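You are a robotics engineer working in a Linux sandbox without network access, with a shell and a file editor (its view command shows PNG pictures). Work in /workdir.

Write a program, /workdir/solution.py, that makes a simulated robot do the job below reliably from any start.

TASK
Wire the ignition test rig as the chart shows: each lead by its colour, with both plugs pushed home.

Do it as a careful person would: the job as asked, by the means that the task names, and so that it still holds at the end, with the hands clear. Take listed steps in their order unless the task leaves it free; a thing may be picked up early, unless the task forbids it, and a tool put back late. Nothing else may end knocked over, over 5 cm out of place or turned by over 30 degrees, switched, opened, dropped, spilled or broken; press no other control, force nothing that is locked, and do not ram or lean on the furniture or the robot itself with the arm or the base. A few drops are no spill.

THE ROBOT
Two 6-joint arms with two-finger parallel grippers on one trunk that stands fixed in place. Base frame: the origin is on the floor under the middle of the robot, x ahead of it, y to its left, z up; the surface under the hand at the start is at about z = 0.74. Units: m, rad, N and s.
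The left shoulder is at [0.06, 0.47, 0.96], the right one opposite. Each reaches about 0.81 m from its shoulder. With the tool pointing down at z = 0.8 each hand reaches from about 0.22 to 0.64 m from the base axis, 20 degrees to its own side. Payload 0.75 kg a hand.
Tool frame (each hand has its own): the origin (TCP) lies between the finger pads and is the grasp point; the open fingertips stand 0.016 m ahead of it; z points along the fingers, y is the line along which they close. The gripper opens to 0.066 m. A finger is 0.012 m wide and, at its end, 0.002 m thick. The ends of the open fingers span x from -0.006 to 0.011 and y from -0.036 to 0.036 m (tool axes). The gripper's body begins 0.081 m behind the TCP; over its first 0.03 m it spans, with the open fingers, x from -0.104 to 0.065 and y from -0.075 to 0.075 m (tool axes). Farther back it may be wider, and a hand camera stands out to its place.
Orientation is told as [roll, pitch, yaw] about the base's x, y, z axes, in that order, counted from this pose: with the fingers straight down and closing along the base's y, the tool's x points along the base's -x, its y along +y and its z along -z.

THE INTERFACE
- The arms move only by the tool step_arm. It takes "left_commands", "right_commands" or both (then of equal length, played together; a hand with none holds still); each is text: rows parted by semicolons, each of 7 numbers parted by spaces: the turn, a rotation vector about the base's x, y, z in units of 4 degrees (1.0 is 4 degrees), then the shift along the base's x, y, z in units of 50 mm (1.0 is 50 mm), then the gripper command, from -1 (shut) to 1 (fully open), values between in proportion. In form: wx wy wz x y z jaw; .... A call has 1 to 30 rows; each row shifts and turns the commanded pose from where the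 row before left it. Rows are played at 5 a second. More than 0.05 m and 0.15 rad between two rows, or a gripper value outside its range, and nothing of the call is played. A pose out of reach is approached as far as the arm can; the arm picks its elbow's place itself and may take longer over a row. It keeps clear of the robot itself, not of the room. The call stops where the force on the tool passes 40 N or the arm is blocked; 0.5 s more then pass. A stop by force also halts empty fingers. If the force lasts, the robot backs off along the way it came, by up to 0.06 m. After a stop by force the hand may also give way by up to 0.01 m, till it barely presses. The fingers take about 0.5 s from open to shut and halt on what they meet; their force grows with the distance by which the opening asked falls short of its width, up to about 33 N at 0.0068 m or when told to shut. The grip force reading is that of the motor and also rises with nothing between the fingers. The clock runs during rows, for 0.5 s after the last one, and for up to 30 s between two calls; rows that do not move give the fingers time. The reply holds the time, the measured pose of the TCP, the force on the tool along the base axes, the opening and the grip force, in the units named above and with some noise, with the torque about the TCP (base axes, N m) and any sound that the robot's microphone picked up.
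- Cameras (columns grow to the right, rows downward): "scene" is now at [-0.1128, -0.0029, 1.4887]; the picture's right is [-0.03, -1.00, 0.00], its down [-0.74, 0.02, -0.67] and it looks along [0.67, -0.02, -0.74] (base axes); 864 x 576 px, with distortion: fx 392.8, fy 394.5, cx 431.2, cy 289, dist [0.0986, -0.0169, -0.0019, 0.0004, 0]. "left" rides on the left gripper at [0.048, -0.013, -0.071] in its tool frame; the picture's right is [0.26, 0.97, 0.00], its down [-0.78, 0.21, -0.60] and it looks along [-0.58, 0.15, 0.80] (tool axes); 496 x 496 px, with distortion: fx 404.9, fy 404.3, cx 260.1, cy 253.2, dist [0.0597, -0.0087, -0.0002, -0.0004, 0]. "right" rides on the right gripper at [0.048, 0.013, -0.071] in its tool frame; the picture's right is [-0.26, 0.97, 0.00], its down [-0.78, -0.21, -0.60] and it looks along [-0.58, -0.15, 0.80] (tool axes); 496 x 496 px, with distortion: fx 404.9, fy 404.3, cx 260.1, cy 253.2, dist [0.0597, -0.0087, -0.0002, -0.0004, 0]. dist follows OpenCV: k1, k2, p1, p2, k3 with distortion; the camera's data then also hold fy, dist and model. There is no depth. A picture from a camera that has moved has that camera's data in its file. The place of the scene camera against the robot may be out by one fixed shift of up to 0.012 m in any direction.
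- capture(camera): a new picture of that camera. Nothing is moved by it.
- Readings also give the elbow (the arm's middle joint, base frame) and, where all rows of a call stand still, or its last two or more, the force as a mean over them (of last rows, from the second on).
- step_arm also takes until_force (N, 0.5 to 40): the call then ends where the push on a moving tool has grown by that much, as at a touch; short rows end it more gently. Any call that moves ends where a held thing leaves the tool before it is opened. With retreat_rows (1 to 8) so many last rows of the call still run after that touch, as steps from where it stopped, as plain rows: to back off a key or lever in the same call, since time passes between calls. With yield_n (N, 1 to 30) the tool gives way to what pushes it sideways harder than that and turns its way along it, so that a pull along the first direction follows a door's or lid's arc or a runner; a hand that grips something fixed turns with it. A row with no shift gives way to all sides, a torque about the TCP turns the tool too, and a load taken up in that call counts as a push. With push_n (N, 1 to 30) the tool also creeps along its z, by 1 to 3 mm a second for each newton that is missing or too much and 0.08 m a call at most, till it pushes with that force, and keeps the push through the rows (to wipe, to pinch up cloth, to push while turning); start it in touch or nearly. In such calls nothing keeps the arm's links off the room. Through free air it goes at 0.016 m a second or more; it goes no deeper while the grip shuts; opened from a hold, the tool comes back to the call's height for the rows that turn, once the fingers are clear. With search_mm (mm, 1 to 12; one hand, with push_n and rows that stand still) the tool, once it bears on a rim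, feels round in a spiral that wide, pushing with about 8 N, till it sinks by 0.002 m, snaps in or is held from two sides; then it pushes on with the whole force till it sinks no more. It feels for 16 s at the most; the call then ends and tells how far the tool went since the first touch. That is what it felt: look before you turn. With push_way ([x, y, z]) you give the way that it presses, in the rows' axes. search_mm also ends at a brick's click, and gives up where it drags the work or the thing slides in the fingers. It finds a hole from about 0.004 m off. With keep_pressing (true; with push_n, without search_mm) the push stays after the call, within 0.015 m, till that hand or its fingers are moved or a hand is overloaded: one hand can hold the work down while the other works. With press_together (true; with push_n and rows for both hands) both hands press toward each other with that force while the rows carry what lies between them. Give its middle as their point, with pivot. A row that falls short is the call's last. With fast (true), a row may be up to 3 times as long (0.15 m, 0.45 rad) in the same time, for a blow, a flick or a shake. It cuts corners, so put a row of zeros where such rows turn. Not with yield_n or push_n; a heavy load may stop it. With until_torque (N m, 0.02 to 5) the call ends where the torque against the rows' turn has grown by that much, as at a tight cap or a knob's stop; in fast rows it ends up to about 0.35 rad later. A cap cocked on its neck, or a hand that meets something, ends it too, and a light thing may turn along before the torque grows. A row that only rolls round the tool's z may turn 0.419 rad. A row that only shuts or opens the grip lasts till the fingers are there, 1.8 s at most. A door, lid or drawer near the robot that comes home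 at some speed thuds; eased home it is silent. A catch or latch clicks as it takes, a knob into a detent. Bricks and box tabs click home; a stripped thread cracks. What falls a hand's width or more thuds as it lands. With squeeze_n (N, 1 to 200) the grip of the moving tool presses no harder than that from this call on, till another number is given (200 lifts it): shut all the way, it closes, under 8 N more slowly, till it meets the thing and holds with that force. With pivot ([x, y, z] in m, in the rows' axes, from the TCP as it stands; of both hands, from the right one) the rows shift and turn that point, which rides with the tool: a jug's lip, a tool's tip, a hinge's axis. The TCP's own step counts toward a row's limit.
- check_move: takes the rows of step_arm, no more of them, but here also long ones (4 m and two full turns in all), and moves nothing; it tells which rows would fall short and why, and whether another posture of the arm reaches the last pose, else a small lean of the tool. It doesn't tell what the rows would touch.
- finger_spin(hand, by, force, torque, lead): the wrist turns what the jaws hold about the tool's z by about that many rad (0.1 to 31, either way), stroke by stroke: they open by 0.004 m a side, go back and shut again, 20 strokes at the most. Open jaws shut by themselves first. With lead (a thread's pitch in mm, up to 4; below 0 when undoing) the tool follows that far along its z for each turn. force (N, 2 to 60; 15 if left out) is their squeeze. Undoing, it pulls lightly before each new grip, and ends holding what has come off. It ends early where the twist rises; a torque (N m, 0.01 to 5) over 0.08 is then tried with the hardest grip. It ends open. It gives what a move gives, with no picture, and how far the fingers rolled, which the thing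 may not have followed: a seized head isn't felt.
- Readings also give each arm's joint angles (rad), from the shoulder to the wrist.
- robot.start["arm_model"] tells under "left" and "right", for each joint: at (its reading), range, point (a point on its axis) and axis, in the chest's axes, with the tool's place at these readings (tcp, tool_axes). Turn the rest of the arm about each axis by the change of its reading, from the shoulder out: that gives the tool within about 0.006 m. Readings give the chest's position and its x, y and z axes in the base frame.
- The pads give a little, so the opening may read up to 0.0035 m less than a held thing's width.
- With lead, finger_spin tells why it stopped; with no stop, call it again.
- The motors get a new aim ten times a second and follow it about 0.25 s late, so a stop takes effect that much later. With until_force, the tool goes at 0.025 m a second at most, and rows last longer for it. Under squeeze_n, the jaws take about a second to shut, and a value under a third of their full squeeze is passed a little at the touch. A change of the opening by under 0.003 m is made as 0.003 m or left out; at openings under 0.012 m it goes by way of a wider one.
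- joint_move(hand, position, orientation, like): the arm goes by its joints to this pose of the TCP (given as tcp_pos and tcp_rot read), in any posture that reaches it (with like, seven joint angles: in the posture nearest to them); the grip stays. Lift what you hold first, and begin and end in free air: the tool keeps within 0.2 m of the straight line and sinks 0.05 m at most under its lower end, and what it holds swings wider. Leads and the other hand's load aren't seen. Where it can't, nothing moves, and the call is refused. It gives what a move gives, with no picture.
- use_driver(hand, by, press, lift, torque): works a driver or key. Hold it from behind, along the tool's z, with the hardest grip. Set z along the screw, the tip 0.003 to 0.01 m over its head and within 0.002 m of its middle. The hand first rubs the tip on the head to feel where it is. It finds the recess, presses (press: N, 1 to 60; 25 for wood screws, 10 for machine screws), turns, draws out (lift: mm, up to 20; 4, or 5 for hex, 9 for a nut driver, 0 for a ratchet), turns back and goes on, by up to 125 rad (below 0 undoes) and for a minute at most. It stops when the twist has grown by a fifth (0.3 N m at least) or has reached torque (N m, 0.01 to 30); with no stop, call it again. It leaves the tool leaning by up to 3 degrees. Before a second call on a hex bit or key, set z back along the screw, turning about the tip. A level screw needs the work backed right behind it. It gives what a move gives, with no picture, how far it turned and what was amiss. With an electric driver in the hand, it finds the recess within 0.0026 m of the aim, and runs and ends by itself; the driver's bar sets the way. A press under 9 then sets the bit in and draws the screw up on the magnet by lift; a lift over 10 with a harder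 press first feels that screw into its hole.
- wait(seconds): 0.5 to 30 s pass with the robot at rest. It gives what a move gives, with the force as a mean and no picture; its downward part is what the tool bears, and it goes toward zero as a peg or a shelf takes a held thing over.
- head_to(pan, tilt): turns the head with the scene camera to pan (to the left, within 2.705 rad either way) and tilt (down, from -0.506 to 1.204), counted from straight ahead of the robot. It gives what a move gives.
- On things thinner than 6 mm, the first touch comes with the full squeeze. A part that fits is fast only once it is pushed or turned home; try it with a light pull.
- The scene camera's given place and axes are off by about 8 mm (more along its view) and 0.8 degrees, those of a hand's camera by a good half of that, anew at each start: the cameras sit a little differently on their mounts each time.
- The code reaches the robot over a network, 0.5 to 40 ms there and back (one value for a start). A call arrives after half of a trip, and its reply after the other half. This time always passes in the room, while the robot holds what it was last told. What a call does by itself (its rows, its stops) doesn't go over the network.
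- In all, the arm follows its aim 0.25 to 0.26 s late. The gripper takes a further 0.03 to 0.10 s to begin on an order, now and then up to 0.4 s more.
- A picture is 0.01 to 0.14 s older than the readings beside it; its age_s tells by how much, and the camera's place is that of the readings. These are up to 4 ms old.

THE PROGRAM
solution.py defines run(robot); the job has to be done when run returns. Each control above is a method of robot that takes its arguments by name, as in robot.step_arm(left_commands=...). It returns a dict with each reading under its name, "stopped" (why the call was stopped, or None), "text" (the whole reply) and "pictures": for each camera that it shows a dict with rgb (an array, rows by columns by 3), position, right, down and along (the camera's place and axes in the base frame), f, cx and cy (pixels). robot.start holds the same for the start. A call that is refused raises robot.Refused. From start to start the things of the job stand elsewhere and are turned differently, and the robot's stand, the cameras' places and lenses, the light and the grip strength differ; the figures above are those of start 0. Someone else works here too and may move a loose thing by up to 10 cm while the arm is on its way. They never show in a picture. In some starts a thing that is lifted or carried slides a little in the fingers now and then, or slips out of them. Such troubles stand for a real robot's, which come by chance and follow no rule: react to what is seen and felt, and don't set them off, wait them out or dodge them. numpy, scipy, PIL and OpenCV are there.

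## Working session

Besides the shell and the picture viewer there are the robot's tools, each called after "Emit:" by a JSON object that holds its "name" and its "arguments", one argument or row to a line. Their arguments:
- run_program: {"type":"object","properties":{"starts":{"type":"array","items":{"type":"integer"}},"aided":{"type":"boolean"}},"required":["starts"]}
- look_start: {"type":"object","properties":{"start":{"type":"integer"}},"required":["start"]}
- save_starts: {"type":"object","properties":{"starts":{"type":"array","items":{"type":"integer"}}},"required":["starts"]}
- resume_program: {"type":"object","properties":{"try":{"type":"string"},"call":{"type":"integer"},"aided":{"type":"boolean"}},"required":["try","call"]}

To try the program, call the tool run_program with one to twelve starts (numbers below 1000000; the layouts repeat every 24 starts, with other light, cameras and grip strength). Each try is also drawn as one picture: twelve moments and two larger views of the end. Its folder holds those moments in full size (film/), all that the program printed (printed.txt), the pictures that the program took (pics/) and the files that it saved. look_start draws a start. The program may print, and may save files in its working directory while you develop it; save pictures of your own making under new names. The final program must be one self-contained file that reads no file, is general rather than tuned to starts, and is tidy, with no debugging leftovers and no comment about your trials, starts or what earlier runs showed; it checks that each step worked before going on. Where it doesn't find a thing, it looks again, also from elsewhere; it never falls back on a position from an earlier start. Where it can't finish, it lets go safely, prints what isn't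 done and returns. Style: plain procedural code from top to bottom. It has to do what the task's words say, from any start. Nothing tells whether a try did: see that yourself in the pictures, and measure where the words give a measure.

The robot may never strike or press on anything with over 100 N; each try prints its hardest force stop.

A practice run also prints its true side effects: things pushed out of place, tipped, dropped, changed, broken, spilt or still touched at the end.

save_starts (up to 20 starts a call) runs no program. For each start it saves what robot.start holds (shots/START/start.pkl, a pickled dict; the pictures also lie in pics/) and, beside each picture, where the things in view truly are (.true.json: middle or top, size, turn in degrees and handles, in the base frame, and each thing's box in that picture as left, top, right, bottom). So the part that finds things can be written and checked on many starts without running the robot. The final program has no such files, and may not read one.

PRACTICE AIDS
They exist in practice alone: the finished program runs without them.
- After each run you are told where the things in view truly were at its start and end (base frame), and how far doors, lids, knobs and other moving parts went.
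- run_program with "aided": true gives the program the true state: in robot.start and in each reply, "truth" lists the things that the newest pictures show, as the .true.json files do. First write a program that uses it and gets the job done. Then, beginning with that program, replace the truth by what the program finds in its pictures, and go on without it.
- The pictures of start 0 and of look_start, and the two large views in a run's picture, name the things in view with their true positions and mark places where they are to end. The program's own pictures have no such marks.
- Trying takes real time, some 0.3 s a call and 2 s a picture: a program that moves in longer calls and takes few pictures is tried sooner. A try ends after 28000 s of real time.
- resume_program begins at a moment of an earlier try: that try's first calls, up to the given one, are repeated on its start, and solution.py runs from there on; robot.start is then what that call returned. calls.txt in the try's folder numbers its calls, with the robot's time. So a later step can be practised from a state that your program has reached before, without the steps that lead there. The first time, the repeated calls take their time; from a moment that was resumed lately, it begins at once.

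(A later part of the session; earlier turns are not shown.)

```bash
cd /workdir && sed -n 900,1434p solution.py
```

```text
    views = looks_from_above(bot) if again else []
    grids, looks = zip(*(table_maps(bot, each, cell) for each in views or [view]))
    maps = {colour: np.max([look[colour] for look in looks], axis=0).astype(np.float32) for colour in CHART}
    plugs = {colour: plug_candidates(maps[colour], grids[0], cell, 5) for colour in CHART if open_sockets(bot, colour)}
    busy = {ignored: np.max([maps[colour] for colour in CHART if colour != ignored], axis=0) for ignored in [None, *CHART]}
    bot['table'] = {'plugs': plugs, 'busy': busy, 'origin': grids[0][0, 0], 'cell': cell}


def open_sockets(bot, colour):
    return [number for number in CHART[colour] if number not in bot['home']]


def along_row(rig, place):
    return (place - rig['centre']) @ heading(rig['yaw'] + np.pi / 2)


def in_loop(rig, colour, place):
    """Whether a plug at this place would be covered by a lead's loop once that is wired."""
    left, right = ROW[list(CHART[colour])]
    return right - 0.02 < along_row(rig, place) < left + 0.02 and (rig['centre'] - place) @ heading(rig['yaw']) < LOOP_DEPTH + 0.025


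def setbacks(bot, colour, plug, **alike):
    """How many jobs of a kind have failed on the plug at this place."""
    return sum(job['colour'] == colour and np.linalg.norm(job['plug']['place'] - plug['place']) < 0.02
               and all(job.get(key) == value for key, value in alike.items()) for job in bot['failed'])


def pushers(bot, number):
    """The ways to push a plug into a socket, each with what it costs more than the best: cost, roll, hand and lean."""
    ways = sorted((*plan_push(bot, hand, number, lean), hand, lean) for hand in SIDE for lean in LEANS)
    return [(cost - ways[0][0], *way) for cost, *way in ways if cost < np.inf]


def free_spots(bot, colour, goal, twin):
    """Spots for a plug near a place along the row, each with a price, cheapest first.

    With twin 1 or -1 they are for a hoisted lead, whose other plug comes down to the left or the right."""
    rig, axes, spots = bot['rig'], level_axes(bot['rig']['yaw']), []
    anchors = [socket_place(rig, number) for number in CHART[colour] if number in bot['home'] and not twin]
    wired = [other for other in CHART if other != colour and not open_sockets(bot, other)]
    for back, along in itertools.product(np.arange(0.08, 0.21, 0.02), np.arange(-0.54, 0.541, 0.02)):
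        spot = np.r_[(rig['centre'] + [-back, along, 0] @ axes)[:2], LYING]
        within_lead = all(np.linalg.norm(spot - anchor) < 0.2 for anchor in anchors)
        if spot[0] > 0.33 and abs(spot[1]) < 0.63 and back > 0.11 * abs(twin) and within_lead:
            middle = spot + twin * LEAD_WIDTH / 2 * axes[1]
            taken = (80 * clutter(bot['table'], middle, rig['yaw'], (-0.14, 0.03), (0.001, 0.06), colour) if twin else
                     8 * clutter(bot['table'], spot, rig['yaw'], (-0.03, 0.03), (0.001, 0.026)))
            spots.append((taken + (25 if twin else 3) * abs(along_row(rig, middle) - goal) + 12 * abs(back - 0.12)
                          + 0.5 * any(in_loop(rig, other, spot) for other in wired), spot))
    return sorted(spots, key=lambda entry: entry[0])[:120]


def plan_laying(bot, hand, lean, number, spots, twin, limit=np.inf):
    """The best of these spots to lay a plug on for a hand that reaches its socket; None if all cost more than the limit."""
    yaw, best = bot['rig']['yaw'], None
    takers = [way for way in pushers(bot, number) if way[0] < 2]
    for price, spot in spots:
        if price >= limit:
            break
        cost, roll = plan_grasp(bot, hand, spot, yaw, lean)
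        if price + cost < limit:
            cost += price + min(plan_grasp(bot, taker, spot, yaw, tilt)[0] + extra for extra, _, taker, tilt in takers)
            cost += effort(bot, hand, spot + LAYING[0], attitude(yaw, lean, roll), 0.6) if twin else 0
            if cost < limit:
                best, limit = {'cost': cost, 'spot': spot, 'roll': roll, 'twin': twin}, cost
    return best


def plan_relay(bot, colour, plug, number, goal, twin):
    """The best way to take a plug, or with twin its whole lead, to another spot on the table."""
    spots, best = free_spots(bot, colour, goal, twin), {'cost': np.inf}
    for hand, lean in itertools.product(SIDE, LEANS + (0.2, -0.1)):
        cost = (plan_grasp(bot, hand, plug['place'], plug['yaw'], lean)[0] + 0.5 * (lean not in LEANS)
                + setbacks(bot, colour, plug, hand=hand, lean=lean))
        laying = cost < best['cost'] and plan_laying(bot, hand, lean, number, spots, twin, best['cost'] - cost)
        if laying:
            best = dict(laying, cost=cost + laying['cost'], hand=hand, lean=lean)
    return best


def plan_job(bot, colour, plug, number):
    """The cheapest way to get a plug into a socket, or else nearer to it."""
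    best = {'cost': np.inf}
    for cost, roll, hand, lean in pushers(bot, number):
        if cost < best['cost']:
            cost += plan_grasp(bot, hand, plug['place'], plug['yaw'], lean)[0] + setbacks(bot, colour, plug, hand=hand, lean=lean)
            if cost < best['cost']:
                best = {'cost': cost, 'hand': hand, 'lean': lean, 'roll': roll}
    if best['cost'] > 3:
        relay = plan_relay(bot, colour, plug, number, ROW[number], 0)
        if relay['cost'] + 2 < best['cost'] and np.linalg.norm(relay['spot'] - plug['place']) > 0.015:
            return dict(relay, cost=relay['cost'] + 2)
    return best


def loose_plugs(bot, colour):
    """The likeliest places of a lead's loose plugs from left to right, each with the side on which its loose twin lies."""
    def merit(plugs):
        ends = [plug['place'] for plug in plugs] + seated
        return (sum(plug['score'] - 0.15 * setbacks(bot, colour, plug, unseen=True) for plug in plugs)
                - (np.linalg.norm(ends[0] - ends[-1]) > LONGEST_LEAD))

    seated = [socket_place(bot['rig'], number) for number in CHART[colour] if number in bot['home']]
    found, wanted = bot['table']['plugs'].get(colour), len(open_sockets(bot, colour))
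    if not found:
        return []
    plugs = sorted(max(itertools.combinations(found, min(len(found), wanted)), key=merit), key=lambda plug: -plug['place'][1])
    return [dict(plug, twin=(wanted - 1) * (1 if (twin['place'] - plug['place']) @ heading(plug['yaw'] + np.pi / 2) > 0 else -1))
            for plug, twin in zip(plugs, plugs[::-1])]


def trouble(bot, colour, plug):
    """How much speaks against taking this plug next."""
    return (8 * clutter(bot['table'], plug['place'], plug['yaw'], (-0.008, 0.009), (0.010, 0.017))
            + 6 * ramp(plug['score'], 0.6, 0.2) + 2 * setbacks(bot, colour, plug) - 2 * (colour == bot['last']))


def waiting_place(bot, loose, colour):
    """Where along the row a loose lead is best kept, clear of the loose leads of inner sockets; and whether it lies among those."""
    sockets = ROW[list(CHART[colour])]
    side = np.sign(sockets.mean())
    inner = [other for other in list(CHART)[:list(CHART).index(colour)] if open_sockets(bot, other)]
    taken = [ROW[number] for other in inner for number in CHART[other]]
    taken += [along_row(bot['rig'], plug['place']) for other in inner for plug in loose[other]]
    edge = min(max([side * along for along in taken], default=-np.inf), 0.39)
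    astray = any(side * along_row(bot['rig'], plug['place']) < edge + 0.02 for plug in loose[colour])
    return side * max(edge + 0.105, side * sockets.mean()), astray


def choose_job(bot):
    """The next plug to take. The leads are first put in the order of their sockets, so that no loop covers a loose plug."""
    rig, options = bot['rig'], []
    loose = {colour: loose_plugs(bot, colour) for colour in CHART}
    for rank, (colour, plugs) in enumerate(loose.items()):
        sockets, hoists = open_sockets(bot, colour), bot['hoisted'].count(colour)
        bot['waiting'][colour], astray = waiting_place(bot, loose, colour)
        awkward = any(plug['score'] < 0.45 or (rig['centre'] - plug['place']) @ heading(rig['yaw']) < 0.04 for plug in plugs)
        if len(sockets) == 2 and hoists < MOST_HOISTS and (astray or bot['strikes'][colour] >= 2 or (awkward and hoists < 2)):
            options += [(trouble(bot, colour, plug) - 12 - 2 * min(rank, 3), colour, plug, sockets[plug['twin'] > 0], True)
                        for plug in plugs]
        buried = sum(in_loop(rig, colour, plug['place']) for other in CHART if other != colour for plug in loose[other])
        for plug, number in zip(plugs, sockets) if len(plugs) == 2 else itertools.product(plugs, sockets):
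            cost = trouble(bot, colour, plug)
            if len(sockets) == 2:
                towards_partner = (ROW[number] - along_row(rig, plug['place'])) * (1 if number == sockets[1] else -1)
                cost += 1 + 0.5 * rank + 4 * buried + 4 * ramp(towards_partner, 0.02, 0.1)
            options.append((cost, colour, plug, number, False))
    best = {'cost': np.inf}
    for cost, colour, plug, number, whole in sorted(options, key=lambda option: option[0]):
        if cost < best['cost']:
            if whole:
                job = plan_relay(bot, colour, plug, number, bot['waiting'][colour], plug['twin'])
            else:
                job = plan_job(bot, colour, plug, number)
            job.update(cost=job['cost'] + cost, colour=colour, plug=plug, socket=number)
            best = min(best, job, key=lambda option: option['cost'])
    return best if best['cost'] < np.inf else None


# Handling plugs

def holding(bot, hand):
    return 0.007 < width(bot, hand) < 0.0125


def let_go(bot, hand):
    """Opens the fingers a little and draws them back along themselves."""
    set_jaws(bot, hand, NARROW_OPENING)
    place, axes = pose(bot, hand)
    move(bot, hand, place - 0.035 * unit(axes[:, 2] - UP), axes, 0.1)


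def touch_down(bot, hand, point, goal):
    """Lowers the hand till it touches the table, and takes the weight off again."""
    pressed = creep(bot, hand, point, goal, -UP, 0.012)
    nudge(bot, hand, (pressed + 0.002) * UP)


def look_at_plug(bot, hand, colour, state, reach):
    """The plug's state as the hand's camera shows it (or None), the picture, and where other leads are in it."""
    view = hand_look(bot, hand)
    maps = likeness(view, state)
    seen = see_lying(view, maps.pop(colour), state, reach)
    return seen, view, np.max(list(maps.values()), axis=0)


def hover(bot, hand, state, axes):
    """Takes the hand to where its camera has a plug in full view."""
    if bot['opening'][hand] != LOOK_OPENING:
        set_jaws(bot, hand, LOOK_OPENING)
    return travel(bot, hand, state[:3] - axes @ SIGHT, axes, min(0.85, max(0.82, pose(bot, hand)[0][2])))


def straddle(bot, hand, colour, state, axes, along):
    """Brings the fingers close over a place along a plug; returns the plug's state as seen from there, or None."""
    place = state[:3] + along * heading(state[3]) - axes @ GRASP
    set_jaws(bot, hand, NARROW_OPENING)
    if settle(bot, hand, place + 0.036 * UP, axes) and move(bot, hand, place + 0.018 * UP, axes, 0.1):
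        return look_at_plug(bot, hand, colour, state, 0.009)[0]
    return None


def shut_on(bot, hand, colour, lean, state):
    """Shuts the fingers on a plug; returns how it then sits in them, or None."""
    place, axes = pose(bot, hand)
    set_jaws(bot, hand, 0.0)
    if not holding(bot, hand):
        let_go(bot, hand)
        return None
    to_grip = attitude(0, lean, 0) @ axes.T
    middle, pitch = to_grip @ (state[:3] - place), np.arcsin((to_grip @ plug_axis(state))[2])
    return {'colour': colour, 'lean': lean, 'state': np.array([middle[0], 0.0, middle[2], 0.0, pitch])}


def pick(bot, job):
    """Looks at a lying plug from close by and grasps it where it is freest; returns how it sits in the fingers, or None."""
    hand, colour, lean = job['hand'], job['colour'], job['lean']
    state, view = np.r_[job['plug']['place'], job['plug']['yaw'], 0.0], None
    for _ in range(3):
        cost, roll = plan_grasp(bot, hand, state[:3], state[3], lean)
        if cost > 8:
            return None
        axes = attitude(state[3], lean, roll)
        if view is not None and np.linalg.norm(turn_between(pose(bot, hand)[1], axes)) < 0.6:
            break
        if not hover(bot, hand, state, axes):
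            return None
        state, view, others = look_at_plug(bot, hand, colour, state, 0.024)
        if state is None:
            job['unseen'] = True
            return None
    else:
        return None
    options = [(crowding(view, others, state, (s - 0.006, s + 0.006), (0.002, 0.013), (-0.003, 0.003, 0.008)) + 3 * abs(s), s)
               for s in np.arange(-0.006, 0.0041, 0.002)]
    along = min(options)[1]
    covered_nose = crowding(view, others, state, (along, TIP), (0.0, 0.005), (0.004, 0.008)) > 0.03
    state = straddle(bot, hand, colour, state, axes, along)
    if state is None:
        return None
    touch_down(bot, hand, GRASP, state[:3] + along * heading(state[3]))
    place, axes = pose(bot, hand)
    state[2] = BARREL + min((place + finger_corners(side, NARROW_OPENING, 0) @ axes.T)[:, 2].min() for side in (1, -1))
    state[4] = 0.0
    grip = shut_on(bot, hand, colour, lean, state)
    drawn_back = place - 0.03 * heading(state[3]) + 0.004 * UP
    if grip is not None and covered_nose and clearance(bot, drawn_back, axes) > 0.005:
        move(bot, hand, drawn_back, axes, 0.06)
    return grip


def held_point(grip, along):
    """A point on the held plug's axis, in the tool's frame."""
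    return (grip['state'][:3] + along * plug_axis(grip['state'])) @ attitude(0, grip['lean'], 0)


def lift_off(bot, hand):
    """Lifts the held plug over the other leads and draws it away from the rig; False if it was stopped or lost."""
    here, now = pose(bot, hand)
    ahead = heading(bot['rig']['yaw'])
    lifted = np.r_[here[:2], 0.805]
    too_near = (lifted - bot['rig']['centre']) @ ahead + 0.07
    stops = [lifted] + [lifted - too_near * ahead] * int(too_near > 0.005)
    return holding(bot, hand) and all(move(bot, hand, stop, now, 0.12) and holding(bot, hand) for stop in stops)


def carry(bot, hand, place, axes):
    return travel(bot, hand, place, axes, 0.8, 0.004, 0.12) and holding(bot, hand)


def hoist(bot, hand, spot, axes, twin):
    """Lifts a whole lead, lets it come to rest over a spot and lowers it in a U; False if it was stopped or lost."""
    way = spot + LAYING * [1, twin, 1] @ level_axes(bot['rig']['yaw'])
    tops = np.linspace(np.r_[pose(bot, hand)[0][:2], way[0, 2]], way[0], 11)
    top = next((top for top in tops if effort(bot, hand, top, axes, 0.7) < 1), way[0])
    if not all(move(bot, hand, stop, axes, 0.12) and holding(bot, hand) for stop in (top, way[0])):
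        return False
    bot['reading'] = bot['robot'].wait(seconds=SWING_TIME)
    return all(holding(bot, hand) and move(bot, hand, stop, axes, 0.06) for stop in way[1:])


def lay_down(bot, hand, grip, laying):
    """Takes the held plug to a spot on the table, or else lowers it where it is, and lets go; False if it did not get there."""
    middle, arrived = held_point(grip, 0), lift_off(bot, hand) and laying is not None
    if arrived:
        spot, twin, axes = laying['spot'], laying['twin'], attitude(bot['rig']['yaw'], grip['lean'], laying['roll'])
        bot['hoisted'] += [grip['colour']] * abs(twin)
        arrived = (not twin or hoist(bot, hand, spot, axes, twin)) and carry(bot, hand, spot + 0.015 * UP - axes @ middle, axes)
    if holding(bot, hand):
        if not arrived:
            spot, axes = np.r_[tool_point(bot, hand, middle)[:2], LYING], pose(bot, hand)[1]
            move(bot, hand, spot + 0.02 * UP - axes @ middle, axes, 0.1)
        touch_down(bot, hand, middle, spot)
    let_go(bot, hand)
    return arrived


def approach(bot, hand, point, goal, axes, beyond):
    """Lines a point of the tool up with a place on the rig and creeps to it; returns what creep does, or None if stopped."""
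    ahead = heading(bot['rig']['yaw'])
    if not (settle(bot, hand, goal - 0.024 * ahead - axes @ point, axes, 0.003, 0.1) and holding(bot, hand)):
        return None
    move(bot, hand, goal - 0.013 * ahead - axes @ point, axes, 0.1)
    return creep(bot, hand, point, goal, ahead, beyond)


def see_hole(bot, hand, grip, hole, view):
    """Where a hand's picture shows the socket that is expected at a place, or None."""
    frame = attitude(0, grip['lean'], 0)
    outline = plug_outline(carried(view, np.zeros(3), frame), grip['state'])[0][0] @ frame
    view = carried(covered(without_fingers(view, width(bot, hand)), outline), *pose(bot, hand))
    rings = find_rings(view, hole, bot['rig']['yaw'], (0.006, 0.006), bot['ring'][hand], True)
    rings = [(share, centre) for centre, share in rings if share > 0.2 and np.linalg.norm(centre - hole) < 0.01]
    return max(rings, key=lambda ring: ring[0])[1] if rings else None


def look_past_fingers(bot, hand, grip, hole, axes):
    """Looks from higher up and aside at a socket that the fingers hide; returns its place, or None."""
    ahead, left, _ = level_axes(bot['rig']['yaw'])
    above, seen = hole - 0.016 * ahead + 0.024 * UP - axes @ held_point(grip, TIP), None
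    if all(move(bot, hand, stop, axes, 0.1) for stop in (above, above + 0.045 * SIDE[hand] * left)):
        view = tool_look(bot, hand)
        seen = see_hole(bot, hand, grip, hole, view)
    move(bot, hand, above, axes, 0.1)
    return seen


def take_aim(bot, hand, grip, hole, axes):
    """Touches the rig's front with the pin above a socket, then looks at both; returns the grip and the hole's place, or None."""
    ahead, frame = heading(bot['rig']['yaw']), attitude(0, grip['lean'], 0)
    tip = held_point(grip, TIP)
    if not approach(bot, hand, tip, hole + 0.009 * UP, axes, 0.012):
        return None
    touch_place, touch_axes = pose(bot, hand)
    hole = hole + ((touch_place + touch_axes @ tip - hole) @ ahead) * ahead
    move(bot, hand, touch_place - 0.014 * ahead, axes, 0.1)
    aside = axes @ (np.array([0, 0.35 * (bot['mount'][hand][1] - 0.013 * SIDE[hand]), -0.004]) @ frame)
    if not (settle(bot, hand, hole - 0.014 * ahead + aside - axes @ tip, axes, 0.0025, 0.1) and holding(bot, hand)):
        return None
    view = tool_look(bot, hand)
    grip_view = carried(view, np.zeros(3), frame)
    member = likeness(carried(without_fingers(view, width(bot, hand)), *pose(bot, hand)), hole - 0.07 * ahead)[grip['colour']]
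    state, share = see_held(grip_view, member, grip, width(bot, hand))
    if share > 0.4:
        grip = dict(grip, state=state)
    hole = hole + ((touch_place + touch_axes @ held_point(grip, TIP) - hole) @ ahead) * ahead
    seen = see_hole(bot, hand, grip, hole, view)
    if seen is None:
        seen = look_past_fingers(bot, hand, grip, hole, axes)
    return grip, hole if seen is None else seen


def work_plug(bot, hand, tip, hole, sense, pressed=0.0):
    """Pushes the held plug in (sense 1) or pulls it out (-1) with a growing force, rocking it if it binds, and eases off.

    Returns whether it snapped in or came out, and how deep its pin then is."""
    ways, q = level_axes(bot['rig']['yaw']), read_joints(bot, hand)
    jacobian = forward(bot, hand, q + bot['offsets'][hand])[2]
    per_metre = damped_solve(jacobian, np.r_[ways[0], 0, 0, 0])
    per_newton = np.hstack([ways, np.cross(pose(bot, hand)[1] @ tip, ways)]) @ jacobian / STIFFNESS
    start = depth = (tool_point(bot, hand, tip) - hole) @ ways[0]
    sent, done = pressed * per_metre, False
    for force in (2, 4, 6, 8, 10, 12, 14, 16, 18, 20, 22, 24, 26, 28) if sense > 0 else (8, 12, 16, 19, 22, 25, 28, 31, 34):
        rocking = np.array(ROCKING) * min(force / 2 - 6, 7) if force > 16 and not done else np.zeros((1, 2))
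        advance = (depth - start + 0.0005 * sense) * per_metre
        wanted = [advance + np.r_[12 if done else sense * force, sway] @ per_newton for sway in rocking]
        free = play_path(bot, hand, q + np.array([sent] + wanted))
        sent, was_done = wanted[-1], done
        depth = (tool_point(bot, hand, tip) - hole) @ ways[0]
        done = done or ('snap' in bot['reading']['text'] if sense > 0 else depth < 0.002)
        missed = sense > 0 and force >= 8 and depth < min(0.00025 * force, 0.004)
        if not free or was_done or (sense < 0 if done else missed or np.linalg.norm(bot['reading'][hand + '_force']) > 37):
            break
    if free:
        play_path(bot, hand, np.linspace(q + sent, read_joints(bot, hand) - bot['lag'][hand], 4))
        bot['lag'][hand] = np.zeros(6)
    return done, depth


def withdraw(bot, hand, tip, hole):
    """Takes the held plug back from a socket; False if it stays in."""
    ahead = heading(bot['rig']['yaw'])
    if (tool_point(bot, hand, tip) - hole) @ ahead > 0.004 and not any(work_plug(bot, hand, tip, hole, -1)[0] for _ in range(2)):
        return False
    place, axes = pose(bot, hand)
    return move(bot, hand, place - (0.015 + (tool_point(bot, hand, tip) - hole) @ ahead) * ahead, axes, 0.05)


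def insert(bot, hand, grip, number, roll):
    """Brings the held plug to a socket and pushes it home; True if it is left in the socket."""
    yaw = bot['rig']['yaw']
    ahead, left, _ = level_axes(yaw)
    hole = socket_place(bot['rig'], number)
    axes = attitude(yaw, grip['lean'], roll)
    if not (lift_off(bot, hand) and carry(bot, hand, hole - 0.04 * ahead + 0.009 * UP - axes @ held_point(grip, TIP), axes)):
        return False
    for sideways, upward in AIMS:
        aim = take_aim(bot, hand, grip, hole, axes)
        if aim is None:
            return False
        grip, hole = aim
        if not -0.25 < grip['state'][4] < 0.14:
            return False
        tip = held_point(grip, TIP)
        axes = attitude(yaw, grip['lean'] - np.clip(grip['state'][4], -0.2, 0.04), roll)
        pressed = approach(bot, hand, tip, hole + sideways * left + upward * UP, axes, -0.0003)
        if pressed is None:
            return False
        snapped, depth = work_plug(bot, hand, tip, hole, 1, pressed)
        if not snapped and depth > 0.004:
            snapped, depth = work_plug(bot, hand, tip, hole, 1)
        if snapped or depth > 0.0095 or not withdraw(bot, hand, tip, hole):
            return True
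        if depth > 0.004:
            break
    return False


def put_aside(bot, hand, grip, number, twin):
    """Lays the held plug, or with twin its whole lead, on a free part of the table; False if it did not get there."""
    spots = free_spots(bot, grip['colour'], bot['waiting'][grip['colour']] if twin else ROW[number], twin)
    return lay_down(bot, hand, grip, plan_laying(bot, hand, grip['lean'], number, spots, twin))


def do_job(bot, job):
    """Takes a plug to its socket, or to the spot where it is to wait; True if that worked."""
    hand = job['hand']
    grip = pick(bot, job)
    if grip is None:
        return False
    if 'spot' in job:
        return lay_down(bot, hand, grip, job)
    if 0.009 < width(bot, hand) < 0.0112 and insert(bot, hand, grip, job['socket'], job['roll']):
        let_go(bot, hand)
        return True
    put_aside(bot, hand, grip, job['socket'], job['plug']['twin'])
    return False


def look_at_seated(bot, number):
    """Brings a hand over the plug in a socket; returns the hand, its lean and axes, the plug's state and the picture, or None."""
    rig = bot['rig']
    _, roll, hand, lean = pushers(bot, number)[0]
    park(bot, 'left' if hand == 'right' else 'right')
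    axes = attitude(rig['yaw'], lean, roll)
    seated = np.r_[socket_place(rig, number) - FRONT * heading(rig['yaw']), rig['yaw'], 0.0]
    if not hover(bot, hand, seated, axes):
        return None
    state, view, _ = look_at_plug(bot, hand, COLOURS[number], seated, 0.014)
    return None if state is None else {'hand': hand, 'lean': lean, 'axes': axes, 'state': state, 'view': view}


def rework(bot, number, sight, take_out):
    """Grasps the plug in a socket and pushes it again, or takes it out and lays it aside; True if it is out."""
    hand, colour = sight['hand'], COLOURS[number]
    state = straddle(bot, hand, colour, sight['state'], sight['axes'], 0.0)
    if state is None:
        return False
    creep(bot, hand, GRASP, state[:3], -UP, -0.0005)
    grip = shut_on(bot, hand, colour, sight['lean'], state)
    if grip is None:
        return False
    tip = held_point(grip, TIP)
    hole = tool_point(bot, hand, tip) - 0.009 * heading(bot['rig']['yaw'])
    if take_out and withdraw(bot, hand, tip, hole):
        bot['home'].remove(number)
        put_aside(bot, hand, grip, number, (len(open_sockets(bot, colour)) - 1) * (1 if number == max(CHART[colour]) else -1))
        return True
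    work_plug(bot, hand, tip, hole, 1)
    let_go(bot, hand)
    return False


def inspect(bot, number):
    """Looks closely at a plug in its socket; True if it is home. Else it is pushed again or, if that has not helped, taken out."""
    sight = look_at_seated(bot, number)
    if sight is None:
        return False
    gap = see_gap(sight['view'], sight['state'], bot['rig']['yaw'])
    if gap is not None and gap < (0.0011 if number in bot['pushed again'] else 0.0007):
        return True
    bot['pushed again'].append(number)
    rework(bot, number, sight, gap is not None and bot['pushed again'].count(number) % 3 == 0)
    return False


def take_step(bot):
    """Does the next job; returns its lead and whether it worked. A lead whose last plug can't be had is laid afresh."""
    job = choose_job(bot)
    for number in bot['home']:
        colour = COLOURS[number]
        if open_sockets(bot, colour) and bot['strikes'][colour] % 4 == 3:
            sight = look_at_seated(bot, number)
            return colour, sight is not None and rework(bot, number, sight, True)
    if job is None:
        return min((colour for colour in CHART if open_sockets(bot, colour)), key=bot['strikes'].get), False
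    done = do_job(bot, job)
    if not done:
        bot['failed'].append(job)
    return job['colour'], done


def wire(bot):
    """Seats plug after plug; returns the sockets whose plugs were at last seen to be home."""
    jobs, failures = 0, 0
    for _ in range(6):
        while True:
            look_at_table(bot, bot['strikes'].get(bot['last'], 0) % 4 == 2)
            if len(bot['home']) == len(SOCKETS) or failures >= MOST_SETBACKS or jobs >= MOST_JOBS:
                break
            bot['last'], done = take_step(bot)
            bot['strikes'][bot['last']] = 0 if done else bot['strikes'][bot['last']] + 1
            jobs, failures = jobs + 1, failures + (not done)
        filled = set(bot['home'])
        confirmed = {number for number in sorted(filled) if inspect(bot, number)}
        if confirmed == filled:
            break
    return confirmed


def run(robot):
    bot = {'robot': robot, 'reading': robot.start, 'model': robot.start['arm_model'],
           'opening': dict.fromkeys(SIDE, FULL_OPENING), 'lag': dict.fromkeys(SIDE, np.zeros(6)),
           'offsets': dict.fromkeys(SIDE, np.zeros(6)), 'mount': dict.fromkeys(SIDE, np.zeros(3)), 'head': (np.zeros(3), np.eye(3)),
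           'home': set(), 'failed': [], 'hoisted': [], 'pushed again': [], 'strikes': dict.fromkeys(CHART, 0), 'last': None,
           'waiting': {}, 'pushes': {}}
    confirmed = wire(bot) if locate_rig(bot) else set()
    for hand in SIDE:
        park(bot, hand)
    missing = [f'{colour} lead to {SOCKETS[number]}' for colour in CHART for number in CHART[colour] if number not in confirmed]
    print('Not done: ' + '; '.join(missing) if missing else 'All five leads are wired and every plug is home.')
```

Emit:
{"name": "run_program", "arguments": {
  "starts": [1020,1021,1022,1023,1024,1025,1026,1027,1028,1029,1030,1031]
}}

```text
start 1020: the program ran to its end; ended at 822 s after 785 calls; force stops 0; side effects: none; picture: runs/043_start1020/film.png
truly, at the start (base frame, m): green test lead middle [0.269, -0.001, 0.743]; green bullet plug middle [0.359, 0.025, 0.746], turned -96.0 degrees; green bullet plug middle [0.352, -0.044, 0.746], turned -96.0 degrees; yellow test lead middle [0.273, 0.204, 0.743]; yellow bullet plug middle [0.355, 0.248, 0.746], turned -84.0 degrees; yellow bullet plug middle [0.362, 0.179, 0.746], turned -84.0 degrees; red test lead middle [0.257, -0.286, 0.743]; red bullet plug middle [0.359, -0.299, 0.746], turned -118.0 degrees; red bullet plug middle [0.327, -0.362, 0.746], turned -118.0 degrees; blue test lead middle [0.302, -0.167, 0.743]; blue bullet plug middle [0.354, -0.087, 0.746], turned -59.0 degrees; blue bullet plug middle [0.406, -0.181, 0.746], turned -81.0 degrees; black test lead middle [0.296, -0.181, 0.744]; black bullet plug middle [0.382, -0.145, 0.746], turned -90.0 degrees; black bullet plug middle [0.382, -0.215, 0.746], turned -90.0 degrees
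truly, at the end (base frame, m): green test lead middle [0.363, 0.221, 0.755]; green bullet plug middle [0.447, 0.27, 0.766], turned -90.0 degrees; green bullet plug middle [0.447, 0.174, 0.766], turned -90.0 degrees; yellow test lead middle [0.362, 0.077, 0.756]; yellow bullet plug middle [0.447, 0.126, 0.766], turned -90.0 degrees; yellow bullet plug middle [0.447, 0.028, 0.766], turned -90.0 degrees; red test lead middle [0.362, -0.114, 0.753]; red bullet plug middle [0.447, -0.02, 0.766], turned -90.0 degrees; red bullet plug middle [0.447, -0.21, 0.766], turned -91.0 degrees; blue test lead middle [0.362, -0.114, 0.756]; blue bullet plug middle [0.447, -0.068, 0.766], turned -90.0 degrees; blue bullet plug middle [0.447, -0.162, 0.766], turned -91.0 degrees; black test lead middle [0.363, -0.307, 0.754]; black bullet plug middle [0.447, -0.258, 0.766], turned -90.0 degrees; black bullet plug middle [0.447, -0.355, 0.766], turned -90.0 degrees
All five leads are wired and every plug is home.

start 1021: the program ran to its end; ended at 823 s after 786 calls; force stops 0; side effects: none; picture: runs/043_start1021/film.png
truly, at the start (base frame, m): green test lead middle [0.418, 0.05, 0.743]; green bullet plug middle [0.497, 0.1, 0.746], turned -80.0 degrees; green bullet plug middle [0.51, 0.031, 0.746], turned -80.0 degrees; yellow test lead middle [0.398, 0.243, 0.743]; yellow bullet plug middle [0.473, 0.298, 0.746], turned -76.0 degrees; yellow bullet plug middle [0.49, 0.23, 0.746], turned -76.0 degrees; red test lead middle [0.286, -0.269, 0.743]; red bullet plug middle [0.388, -0.265, 0.746], turned -108.0 degrees; red bullet plug middle [0.367, -0.332, 0.746], turned -108.0 degrees; blue test lead middle [0.42, -0.057, 0.743]; blue bullet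 plug middle [0.495, -0.009, 0.746], turned -74.0 degrees; blue bullet plug middle [0.515, -0.076, 0.746], turned -74.0 degrees; black test lead middle [0.347, -0.128, 0.743]; black bullet plug middle [0.435, -0.099, 0.746], turned -94.0 degrees; black bullet plug middle [0.431, -0.168, 0.746], turned -94.0 degrees
truly, at the end (base frame, m): green test lead middle [0.463, 0.222, 0.753]; green bullet plug middle [0.547, 0.27, 0.766], turned -89.0 degrees; green bullet plug middle [0.547, 0.174, 0.766], turned -90.0 degrees; yellow test lead middle [0.462, 0.076, 0.756]; yellow bullet plug middle [0.547, 0.126, 0.766], turned -89.0 degrees; yellow bullet plug middle [0.547, 0.028, 0.766], turned -90.0 degrees; red test lead middle [0.461, -0.114, 0.758]; red bullet plug middle [0.547, -0.02, 0.766], turned -89.0 degrees; red bullet plug middle [0.547, -0.21, 0.766], turned -90.0 degrees; blue test lead middle [0.463, -0.108, 0.754]; blue bullet plug middle [0.547, -0.068, 0.766], turned -89.0 degrees; blue bullet plug middle [0.547, -0.162, 0.766], turned -90.0 degrees; black test lead middle [0.463, -0.306, 0.753]; black bullet plug middle [0.547, -0.258, 0.766], turned -90.0 degrees; black bullet plug middle [0.547, -0.355, 0.766], turned -90.0 degrees
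All five leads are wired and every plug is home.

start 1022: the program ran to its end; ended at 884 s after 841 calls; force stops 0; side effects: none; picture: runs/043_start1022/film.png
truly, at the start (base frame, m): green test lead middle [0.289, 0.123, 0.743]; green bullet plug middle [0.37, 0.169, 0.746], turned -83.0 degrees; green bullet plug middle [0.379, 0.1, 0.746], turned -83.0 degrees; yellow test lead middle [0.298, 0.259, 0.743]; yellow bullet plug middle [0.352, 0.334, 0.746], turned -58.0 degrees; yellow bullet plug middle [0.389, 0.275, 0.746], turned -58.0 degrees; red test lead middle [0.345, -0.268, 0.743]; red bullet plug middle [0.447, -0.27, 0.746], turned -111.0 degrees; red bullet plug middle [0.422, -0.335, 0.746], turned -111.0 degrees; blue test lead middle [0.381, 0.044, 0.743]; blue bullet plug middle [0.466, 0.081, 0.746], turned -89.0 degrees; blue bullet plug middle [0.468, 0.011, 0.746], turned -89.0 degrees; black test lead middle [0.272, -0.059, 0.743]; black bullet plug middle [0.364, -0.075, 0.746], turned -122.0 degrees; black bullet plug middle [0.327, -0.134, 0.746], turned -122.0 degrees
truly, at the end (base frame, m): green test lead middle [0.413, 0.272, 0.754]; green bullet plug middle [0.497, 0.32, 0.766], turned -90.0 degrees; green bullet plug middle [0.497, 0.224, 0.766], turned -91.0 degrees; yellow test lead middle [0.412, 0.126, 0.756]; yellow bullet plug middle [0.497, 0.176, 0.766], turned -90.0 degrees; yellow bullet plug middle [0.497, 0.078, 0.766], turned -90.0 degrees; red test lead middle [0.411, -0.066, 0.754]; red bullet plug middle [0.497, 0.03, 0.766], turned -89.0 degrees; red bullet plug middle [0.497, -0.16, 0.766], turned -91.0 degrees; blue test lead middle [0.414, -0.072, 0.755]; blue bullet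 plug middle [0.497, -0.018, 0.766], turned -90.0 degrees; blue bullet plug middle [0.497, -0.112, 0.766], turned -90.0 degrees; black test lead middle [0.413, -0.257, 0.754]; black bullet plug middle [0.497, -0.208, 0.766], turned -90.0 degrees; black bullet plug middle [0.497, -0.305, 0.766], turned -90.0 degrees
All five leads are wired and every plug is home.

start 1023: the program ran to its end; ended at 816 s after 786 calls; force stops 0; side effects: none; picture: runs/043_start1023/film.png
truly, at the start (base frame, m): green test lead middle [0.262, 0.022, 0.743]; green bullet plug middle [0.353, 0.043, 0.746], turned -99.0 degrees; green bullet plug middle [0.342, -0.026, 0.746], turned -99.0 degrees; yellow test lead middle [0.362, 0.27, 0.743]; yellow bullet plug middle [0.455, 0.273, 0.746], turned -111.0 degrees; yellow bullet plug middle [0.43, 0.208, 0.746], turned -110.0 degrees; red test lead middle [0.304, -0.262, 0.743]; red bullet plug middle [0.405, -0.284, 0.746], turned -122.0 degrees; red bullet plug middle [0.367, -0.343, 0.746], turned -122.0 degrees; blue test lead middle [0.36, -0.011, 0.743]; blue bullet plug middle [0.436, 0.049, 0.746], turned -81.0 degrees; blue bullet plug middle [0.447, -0.02, 0.746], turned -81.0 degrees; black test lead middle [0.343, -0.165, 0.743]; black bullet plug middle [0.431, -0.133, 0.746], turned -92.0 degrees; black bullet plug middle [0.428, -0.203, 0.746], turned -92.0 degrees
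truly, at the end (base frame, m): green test lead middle [0.413, 0.222, 0.753]; green bullet plug middle [0.497, 0.27, 0.766], turned -89.0 degrees; green bullet plug middle [0.497, 0.174, 0.766], turned -90.0 degrees; yellow test lead middle [0.412, 0.077, 0.756]; yellow bullet plug middle [0.497, 0.126, 0.766], turned -90.0 degrees; yellow bullet plug middle [0.497, 0.028, 0.766], turned -90.0 degrees; red test lead middle [0.412, -0.114, 0.753]; red bullet plug middle [0.497, -0.02, 0.766], turned -90.0 degrees; red bullet plug middle [0.497, -0.21, 0.766], turned -91.0 degrees; blue test lead middle [0.413, -0.125, 0.756]; blue bullet plug middle [0.497, -0.068, 0.766], turned -90.0 degrees; blue bullet plug middle [0.497, -0.162, 0.766], turned -90.0 degrees; black test lead middle [0.413, -0.306, 0.753]; black bullet plug middle [0.497, -0.258, 0.766], turned -90.0 degrees; black bullet plug middle [0.497, -0.355, 0.766], turned -90.0 degrees
All five leads are wired and every plug is home.

start 1024: the program ran to its end; ended at 846 s after 824 calls; force stops 0; side effects: none; picture: runs/043_start1024/film.png
truly, at the start (base frame, m): green test lead middle [0.369, 0.209, 0.743]; green bullet plug middle [0.462, 0.202, 0.746], turned -116.0 degrees; green bullet plug middle [0.43, 0.14, 0.746], turned -116.0 degrees; yellow test lead middle [0.244, 0.31, 0.743]; yellow bullet plug middle [0.337, 0.3, 0.746], turned -118.0 degrees; yellow bullet plug middle [0.304, 0.239, 0.746], turned -118.0 degrees; red test lead middle [0.249, -0.186, 0.743]; red bullet plug middle [0.339, -0.138, 0.746], turned -82.0 degrees; red bullet plug middle [0.35, -0.208, 0.746], turned -82.0 degrees; blue test lead middle [0.344, 0.065, 0.743]; blue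 bullet plug middle [0.437, 0.059, 0.746], turned -116.0 degrees; blue bullet plug middle [0.407, -0.004, 0.746], turned -116.0 degrees; black test lead middle [0.335, -0.14, 0.743]; black bullet plug middle [0.419, -0.099, 0.746], turned -86.0 degrees; black bullet plug middle [0.424, -0.169, 0.746], turned -86.0 degrees
truly, at the end (base frame, m): green test lead middle [0.413, 0.272, 0.754]; green bullet plug middle [0.497, 0.32, 0.766], turned -90.0 degrees; green bullet plug middle [0.497, 0.224, 0.766], turned -90.0 degrees; yellow test lead middle [0.412, 0.127, 0.756]; yellow bullet plug middle [0.497, 0.176, 0.766], turned -90.0 degrees; yellow bullet plug middle [0.497, 0.078, 0.766], turned -90.0 degrees; red test lead middle [0.411, -0.065, 0.757]; red bullet plug middle [0.497, 0.03, 0.766], turned -89.0 degrees; red bullet plug middle [0.497, -0.16, 0.766], turned -90.0 degrees; blue test lead middle [0.413, -0.065, 0.755]; blue bullet plug middle [0.497, -0.018, 0.766], turned -90.0 degrees; blue bullet plug middle [0.497, -0.112, 0.766], turned -90.0 degrees; black test lead middle [0.413, -0.257, 0.754]; black bullet plug middle [0.497, -0.208, 0.766], turned -90.0 degrees; black bullet plug middle [0.497, -0.305, 0.766], turned -90.0 degrees
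All five leads are wired and every plug is home.

start 1025: the program ran to its end; ended at 831 s after 789 calls; force stops 0; side effects: none; picture: runs/043_start1025/film.png
truly, at the start (base frame, m): green test lead middle [0.373, 0.035, 0.743]; green bullet plug middle [0.433, 0.106, 0.746], turned -63.0 degrees; green bullet plug middle [0.466, 0.044, 0.746], turned -63.0 degrees; yellow test lead middle [0.417, 0.23, 0.743]; yellow bullet plug middle [0.474, 0.303, 0.746], turned -61.0 degrees; yellow bullet plug middle [0.509, 0.242, 0.746], turned -61.0 degrees; red test lead middle [0.379, -0.253, 0.743]; red bullet plug middle [0.481, -0.263, 0.746], turned -115.0 degrees; red bullet plug middle [0.451, -0.326, 0.746], turned -115.0 degrees; blue test lead middle [0.392, -0.054, 0.743]; blue bullet plug middle [0.47, -0.002, 0.746], turned -79.0 degrees; blue bullet plug middle [0.484, -0.071, 0.746], turned -78.0 degrees; black test lead middle [0.366, -0.185, 0.744]; black bullet plug middle [0.449, -0.137, 0.746], turned -79.0 degrees; black bullet plug middle [0.455, -0.208, 0.746], turned -84.0 degrees
truly, at the end (base frame, m): green test lead middle [0.463, 0.22, 0.754]; green bullet plug middle [0.547, 0.27, 0.766], turned -90.0 degrees; green bullet plug middle [0.547, 0.174, 0.766], turned -90.0 degrees; yellow test lead middle [0.463, 0.076, 0.755]; yellow bullet plug middle [0.547, 0.126, 0.766], turned -90.0 degrees; yellow bullet plug middle [0.547, 0.028, 0.766], turned -90.0 degrees; red test lead middle [0.462, -0.114, 0.753]; red bullet plug middle [0.547, -0.02, 0.766], turned -89.0 degrees; red bullet plug middle [0.547, -0.21, 0.766], turned -90.0 degrees; blue test lead middle [0.462, -0.115, 0.757]; blue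 bullet plug middle [0.547, -0.068, 0.766], turned -90.0 degrees; blue bullet plug middle [0.547, -0.162, 0.766], turned -90.0 degrees; black test lead middle [0.463, -0.308, 0.755]; black bullet plug middle [0.547, -0.258, 0.766], turned -90.0 degrees; black bullet plug middle [0.547, -0.355, 0.766], turned -90.0 degrees
All five leads are wired and every plug is home.

start 1026: the program ran to its end; ended at 1000 s after 966 calls; force stops 0; side effects: none; picture: runs/043_start1026/film.png
truly, at the start (base frame, m): green test lead middle [0.259, 0.064, 0.743]; green bullet plug middle [0.322, 0.133, 0.746], turned -65.0 degrees; green bullet plug middle [0.352, 0.069, 0.746], turned -65.0 degrees; yellow test lead middle [0.367, 0.295, 0.743]; yellow bullet plug middle [0.415, 0.375, 0.746], turned -53.0 degrees; yellow bullet plug middle [0.456, 0.319, 0.746], turned -53.0 degrees; red test lead middle [0.336, -0.171, 0.744]; red bullet plug middle [0.43, -0.17, 0.746], turned -114.0 degrees; red bullet plug middle [0.421, -0.241, 0.746], turned -113.0 degrees; blue test lead middle [0.344, 0.091, 0.743]; blue bullet plug middle [0.429, 0.13, 0.746], turned -88.0 degrees; blue bullet plug middle [0.432, 0.06, 0.746], turned -87.0 degrees; black test lead middle [0.358, -0.093, 0.744]; black bullet plug middle [0.448, -0.055, 0.746], turned -84.0 degrees; black bullet plug middle [0.44, -0.117, 0.746], turned -83.0 degrees
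truly, at the end (base frame, m): green test lead middle [0.413, 0.321, 0.753]; green bullet plug middle [0.497, 0.37, 0.766], turned -90.0 degrees; green bullet plug middle [0.497, 0.274, 0.766], turned -90.0 degrees; yellow test lead middle [0.412, 0.178, 0.756]; yellow bullet plug middle [0.497, 0.226, 0.766], turned -90.0 degrees; yellow bullet plug middle [0.497, 0.128, 0.766], turned -90.0 degrees; red test lead middle [0.434, -0.016, 0.763]; red bullet plug middle [0.497, 0.08, 0.766], turned 91.0 degrees; red bullet plug middle [0.497, -0.11, 0.766], turned 89.0 degrees; blue test lead middle [0.413, -0.016, 0.755]; blue bullet plug middle [0.497, 0.032, 0.766], turned -90.0 degrees; blue bullet plug middle [0.497, -0.062, 0.766], turned -90.0 degrees; black test lead middle [0.413, -0.206, 0.753]; black bullet plug middle [0.497, -0.158, 0.766], turned -90.0 degrees; black bullet plug middle [0.497, -0.255, 0.766], turned -90.0 degrees
All five leads are wired and every plug is home.

start 1027: the program ran to its end; ended at 808 s after 770 calls; force stops 0; side effects: none; picture: runs/043_start1027/film.png
truly, at the start (base frame, m): green test lead middle [0.281, 0.12, 0.743]; green bullet plug middle [0.374, 0.131, 0.746], turned -106.0 degrees; green bullet plug middle [0.354, 0.063, 0.746], turned -106.0 degrees; yellow test lead middle [0.286, 0.206, 0.743]; yellow bullet plug middle [0.362, 0.258, 0.746], turned -77.0 degrees; yellow bullet plug middle [0.379, 0.19, 0.746], turned -78.0 degrees; red test lead middle [0.271, -0.261, 0.743]; red bullet plug middle [0.373, -0.248, 0.746], turned -103.0 degrees; red bullet plug middle [0.358, -0.316, 0.746], turned -103.0 degrees; blue test lead middle [0.313, -0.04, 0.743]; blue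 bullet plug middle [0.404, -0.018, 0.746], turned -98.0 degrees; blue bullet plug middle [0.394, -0.087, 0.746], turned -98.0 degrees; black test lead middle [0.32, -0.177, 0.743]; black bullet plug middle [0.399, -0.127, 0.746], turned -80.0 degrees; black bullet plug middle [0.411, -0.196, 0.746], turned -80.0 degrees
truly, at the end (base frame, m): green test lead middle [0.363, 0.222, 0.753]; green bullet plug middle [0.447, 0.27, 0.766], turned -90.0 degrees; green bullet plug middle [0.447, 0.174, 0.766], turned -90.0 degrees; yellow test lead middle [0.362, 0.078, 0.756]; yellow bullet plug middle [0.447, 0.126, 0.766], turned -90.0 degrees; yellow bullet plug middle [0.447, 0.028, 0.766], turned -90.0 degrees; red test lead middle [0.362, -0.115, 0.753]; red bullet plug middle [0.447, -0.02, 0.766], turned -90.0 degrees; red bullet plug middle [0.447, -0.21, 0.766], turned -90.0 degrees; blue test lead middle [0.362, -0.115, 0.756]; blue bullet plug middle [0.447, -0.068, 0.766], turned -90.0 degrees; blue bullet plug middle [0.447, -0.162, 0.766], turned -90.0 degrees; black test lead middle [0.363, -0.306, 0.754]; black bullet plug middle [0.447, -0.258, 0.766], turned -90.0 degrees; black bullet plug middle [0.447, -0.355, 0.766], turned -90.0 degrees
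All five leads are wired and every plug is home.

start 1028: the program ran to its end; ended at 829 s after 780 calls; force stops 0; side effects: none; picture: runs/043_start1028/film.png
truly, at the start (base frame, m): green test lead middle [0.353, 0.113, 0.743]; green bullet plug middle [0.423, 0.173, 0.746], turned -72.0 degrees; green bullet plug middle [0.445, 0.107, 0.746], turned -72.0 degrees; yellow test lead middle [0.365, 0.347, 0.743]; yellow bullet plug middle [0.457, 0.328, 0.746], turned -124.0 degrees; yellow bullet plug middle [0.418, 0.27, 0.746], turned -124.0 degrees; red test lead middle [0.317, -0.299, 0.743]; red bullet plug middle [0.399, -0.236, 0.746], turned -72.0 degrees; red bullet plug middle [0.42, -0.303, 0.746], turned -72.0 degrees; blue test lead middle [0.374, -0.009, 0.743]; blue bullet plug middle [0.459, 0.007, 0.746], turned -92.0 degrees; blue bullet plug middle [0.457, -0.062, 0.746], turned -92.0 degrees; black test lead middle [0.262, -0.02, 0.743]; black bullet plug middle [0.347, 0.018, 0.746], turned -88.0 degrees; black bullet plug middle [0.349, -0.052, 0.746], turned -88.0 degrees
truly, at the end (base frame, m): green test lead middle [0.413, 0.271, 0.754]; green bullet plug middle [0.497, 0.32, 0.766], turned -89.0 degrees; green bullet plug middle [0.497, 0.224, 0.766], turned -90.0 degrees; yellow test lead middle [0.412, 0.127, 0.756]; yellow bullet plug middle [0.497, 0.176, 0.766], turned -89.0 degrees; yellow bullet plug middle [0.497, 0.078, 0.766], turned -90.0 degrees; red test lead middle [0.411, -0.064, 0.757]; red bullet plug middle [0.497, 0.03, 0.766], turned -90.0 degrees; red bullet plug middle [0.497, -0.16, 0.766], turned -91.0 degrees; blue test lead middle [0.414, -0.053, 0.755]; blue bullet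 plug middle [0.497, -0.018, 0.766], turned -90.0 degrees; blue bullet plug middle [0.497, -0.112, 0.766], turned -90.0 degrees; black test lead middle [0.413, -0.255, 0.754]; black bullet plug middle [0.497, -0.208, 0.766], turned -90.0 degrees; black bullet plug middle [0.497, -0.305, 0.766], turned -90.0 degrees
All five leads are wired and every plug is home.

start 1029: the program ran to its end; ended at 1461 s after 1345 calls; force stops 0; side effects: none; picture: runs/043_start1029/film.png
truly, at the start (base frame, m): green test lead middle [0.356, 0.26, 0.743]; green bullet plug middle [0.449, 0.261, 0.746], turned -111.0 degrees; green bullet plug middle [0.424, 0.196, 0.746], turned -111.0 degrees; yellow test lead middle [0.334, 0.405, 0.743]; yellow bullet plug middle [0.409, 0.461, 0.746], turned -76.0 degrees; yellow bullet plug middle [0.427, 0.393, 0.746], turned -76.0 degrees; red test lead middle [0.357, -0.132, 0.743]; red bullet plug middle [0.452, -0.095, 0.746], turned -89.0 degrees; red bullet plug middle [0.454, -0.165, 0.746], turned -89.0 degrees; blue test lead middle [0.354, 0.074, 0.743]; blue bullet plug middle [0.424, 0.133, 0.746], turned -69.0 degrees; blue bullet plug middle [0.449, 0.068, 0.746], turned -69.0 degrees; black test lead middle [0.258, -0.003, 0.743]; black bullet plug middle [0.345, 0.03, 0.746], turned -91.0 degrees; black bullet plug middle [0.344, -0.039, 0.746], turned -91.0 degrees; wiring chart middle [0.76, -0.002, 0.873], turned -82.0 degrees
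truly, at the end (base frame, m): green test lead middle [0.432, 0.353, 0.761]; green bullet plug middle [0.497, 0.324, 0.766], turned -90.0 degrees; green bullet plug middle [0.497, 0.42, 0.766], turned -90.0 degrees; yellow test lead middle [0.412, 0.226, 0.756]; yellow bullet plug middle [0.497, 0.276, 0.766], turned -90.0 degrees; yellow bullet plug middle [0.497, 0.178, 0.766], turned -90.0 degrees; red test lead middle [0.411, 0.036, 0.754]; red bullet plug middle [0.497, 0.13, 0.766], turned -89.0 degrees; red bullet plug middle [0.497, -0.06, 0.766], turned -91.0 degrees; blue test lead middle [0.414, 0.032, 0.755]; blue bullet plug middle [0.497, 0.082, 0.766], turned -90.0 degrees; blue bullet plug middle [0.497, -0.012, 0.766], turned -90.0 degrees; black test lead middle [0.413, -0.156, 0.753]; black bullet plug middle [0.497, -0.108, 0.766], turned -90.0 degrees; black bullet plug middle [0.497, -0.205, 0.766], turned -90.0 degrees
All five leads are wired and every plug is home.

start 1030: the program ran to its end; ended at 787 s after 776 calls; force stops 0; side effects: none; picture: runs/043_start1030/film.png
truly, at the start (base frame, m): green test lead middle [0.336, 0.097, 0.743]; green bullet plug middle [0.428, 0.112, 0.746], turned -103.0 degrees; green bullet plug middle [0.412, 0.044, 0.746], turned -103.0 degrees; yellow test lead middle [0.35, 0.213, 0.743]; yellow bullet plug middle [0.435, 0.253, 0.746], turned -87.0 degrees; yellow bullet plug middle [0.438, 0.183, 0.746], turned -87.0 degrees; red test lead middle [0.292, -0.189, 0.743]; red bullet plug middle [0.394, -0.172, 0.746], turned -102.0 degrees; red bullet plug middle [0.378, -0.25, 0.746], turned -106.0 degrees; blue test lead middle [0.365, -0.086, 0.743]; blue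 bullet plug middle [0.448, -0.045, 0.746], turned -86.0 degrees; blue bullet plug middle [0.453, -0.114, 0.746], turned -86.0 degrees; black test lead middle [0.394, -0.199, 0.743]; black bullet plug middle [0.484, -0.177, 0.746], turned -99.0 degrees; black bullet plug middle [0.474, -0.246, 0.746], turned -99.0 degrees
truly, at the end (base frame, m): green test lead middle [0.463, 0.221, 0.754]; green bullet plug middle [0.547, 0.27, 0.766], turned -90.0 degrees; green bullet plug middle [0.547, 0.174, 0.766], turned -90.0 degrees; yellow test lead middle [0.462, 0.076, 0.757]; yellow bullet plug middle [0.547, 0.126, 0.766], turned -90.0 degrees; yellow bullet plug middle [0.547, 0.028, 0.766], turned -91.0 degrees; red test lead middle [0.462, -0.114, 0.753]; red bullet plug middle [0.547, -0.02, 0.766], turned -89.0 degrees; red bullet plug middle [0.547, -0.21, 0.766], turned -90.0 degrees; blue test lead middle [0.462, -0.116, 0.757]; blue bullet plug middle [0.547, -0.068, 0.766], turned -90.0 degrees; blue bullet plug middle [0.547, -0.162, 0.766], turned -90.0 degrees; black test lead middle [0.463, -0.307, 0.754]; black bullet plug middle [0.547, -0.258, 0.766], turned -90.0 degrees; black bullet plug middle [0.547, -0.355, 0.766], turned -90.0 degrees
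All five leads are wired and every plug is home.

start 1031: the program ran to its end; ended at 934 s after 859 calls; force stops 0; side effects: none; picture: runs/043_start1031/film.png
truly, at the start (base frame, m): green test lead middle [0.32, 0.115, 0.743]; green bullet plug middle [0.408, 0.146, 0.746], turned -93.0 degrees; green bullet plug middle [0.404, 0.076, 0.746], turned -93.0 degrees; yellow test lead middle [0.305, 0.318, 0.743]; yellow bullet plug middle [0.391, 0.355, 0.746], turned -89.0 degrees; yellow bullet plug middle [0.392, 0.285, 0.746], turned -89.0 degrees; red test lead middle [0.257, -0.21, 0.743]; red bullet plug middle [0.357, -0.235, 0.746], turned -124.0 degrees; red bullet plug middle [0.318, -0.293, 0.746], turned -124.0 degrees; blue test lead middle [0.314, -0.021, 0.743]; blue bullet plug middle [0.401, 0.012, 0.746], turned -91.0 degrees; blue bullet plug middle [0.399, -0.058, 0.746], turned -91.0 degrees; black test lead middle [0.33, -0.179, 0.743]; black bullet plug middle [0.394, -0.143, 0.746], turned -63.0 degrees; black bullet plug middle [0.426, -0.205, 0.746], turned -63.0 degrees; wiring chart middle [0.761, 0.119, 0.873], turned -84.0 degrees
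truly, at the end (base frame, m): green test lead middle [0.413, 0.272, 0.754]; green bullet plug middle [0.497, 0.32, 0.766], turned -90.0 degrees; green bullet plug middle [0.497, 0.224, 0.766], turned -90.0 degrees; yellow test lead middle [0.412, 0.126, 0.756]; yellow bullet plug middle [0.497, 0.176, 0.766], turned -89.0 degrees; yellow bullet plug middle [0.497, 0.078, 0.766], turned -90.0 degrees; red test lead middle [0.412, -0.065, 0.753]; red bullet plug middle [0.497, 0.03, 0.766], turned -89.0 degrees; red bullet plug middle [0.497, -0.16, 0.766], turned -91.0 degrees; blue test lead middle [0.412, -0.065, 0.756]; blue bullet plug middle [0.497, -0.018, 0.766], turned -90.0 degrees; blue bullet plug middle [0.497, -0.112, 0.766], turned -90.0 degrees; black test lead middle [0.43, -0.272, 0.757]; black bullet plug middle [0.497, -0.305, 0.766], turned -90.0 degrees; black bullet plug middle [0.497, -0.208, 0.766], turned -90.0 degrees
All five leads are wired and every plug is home.
```

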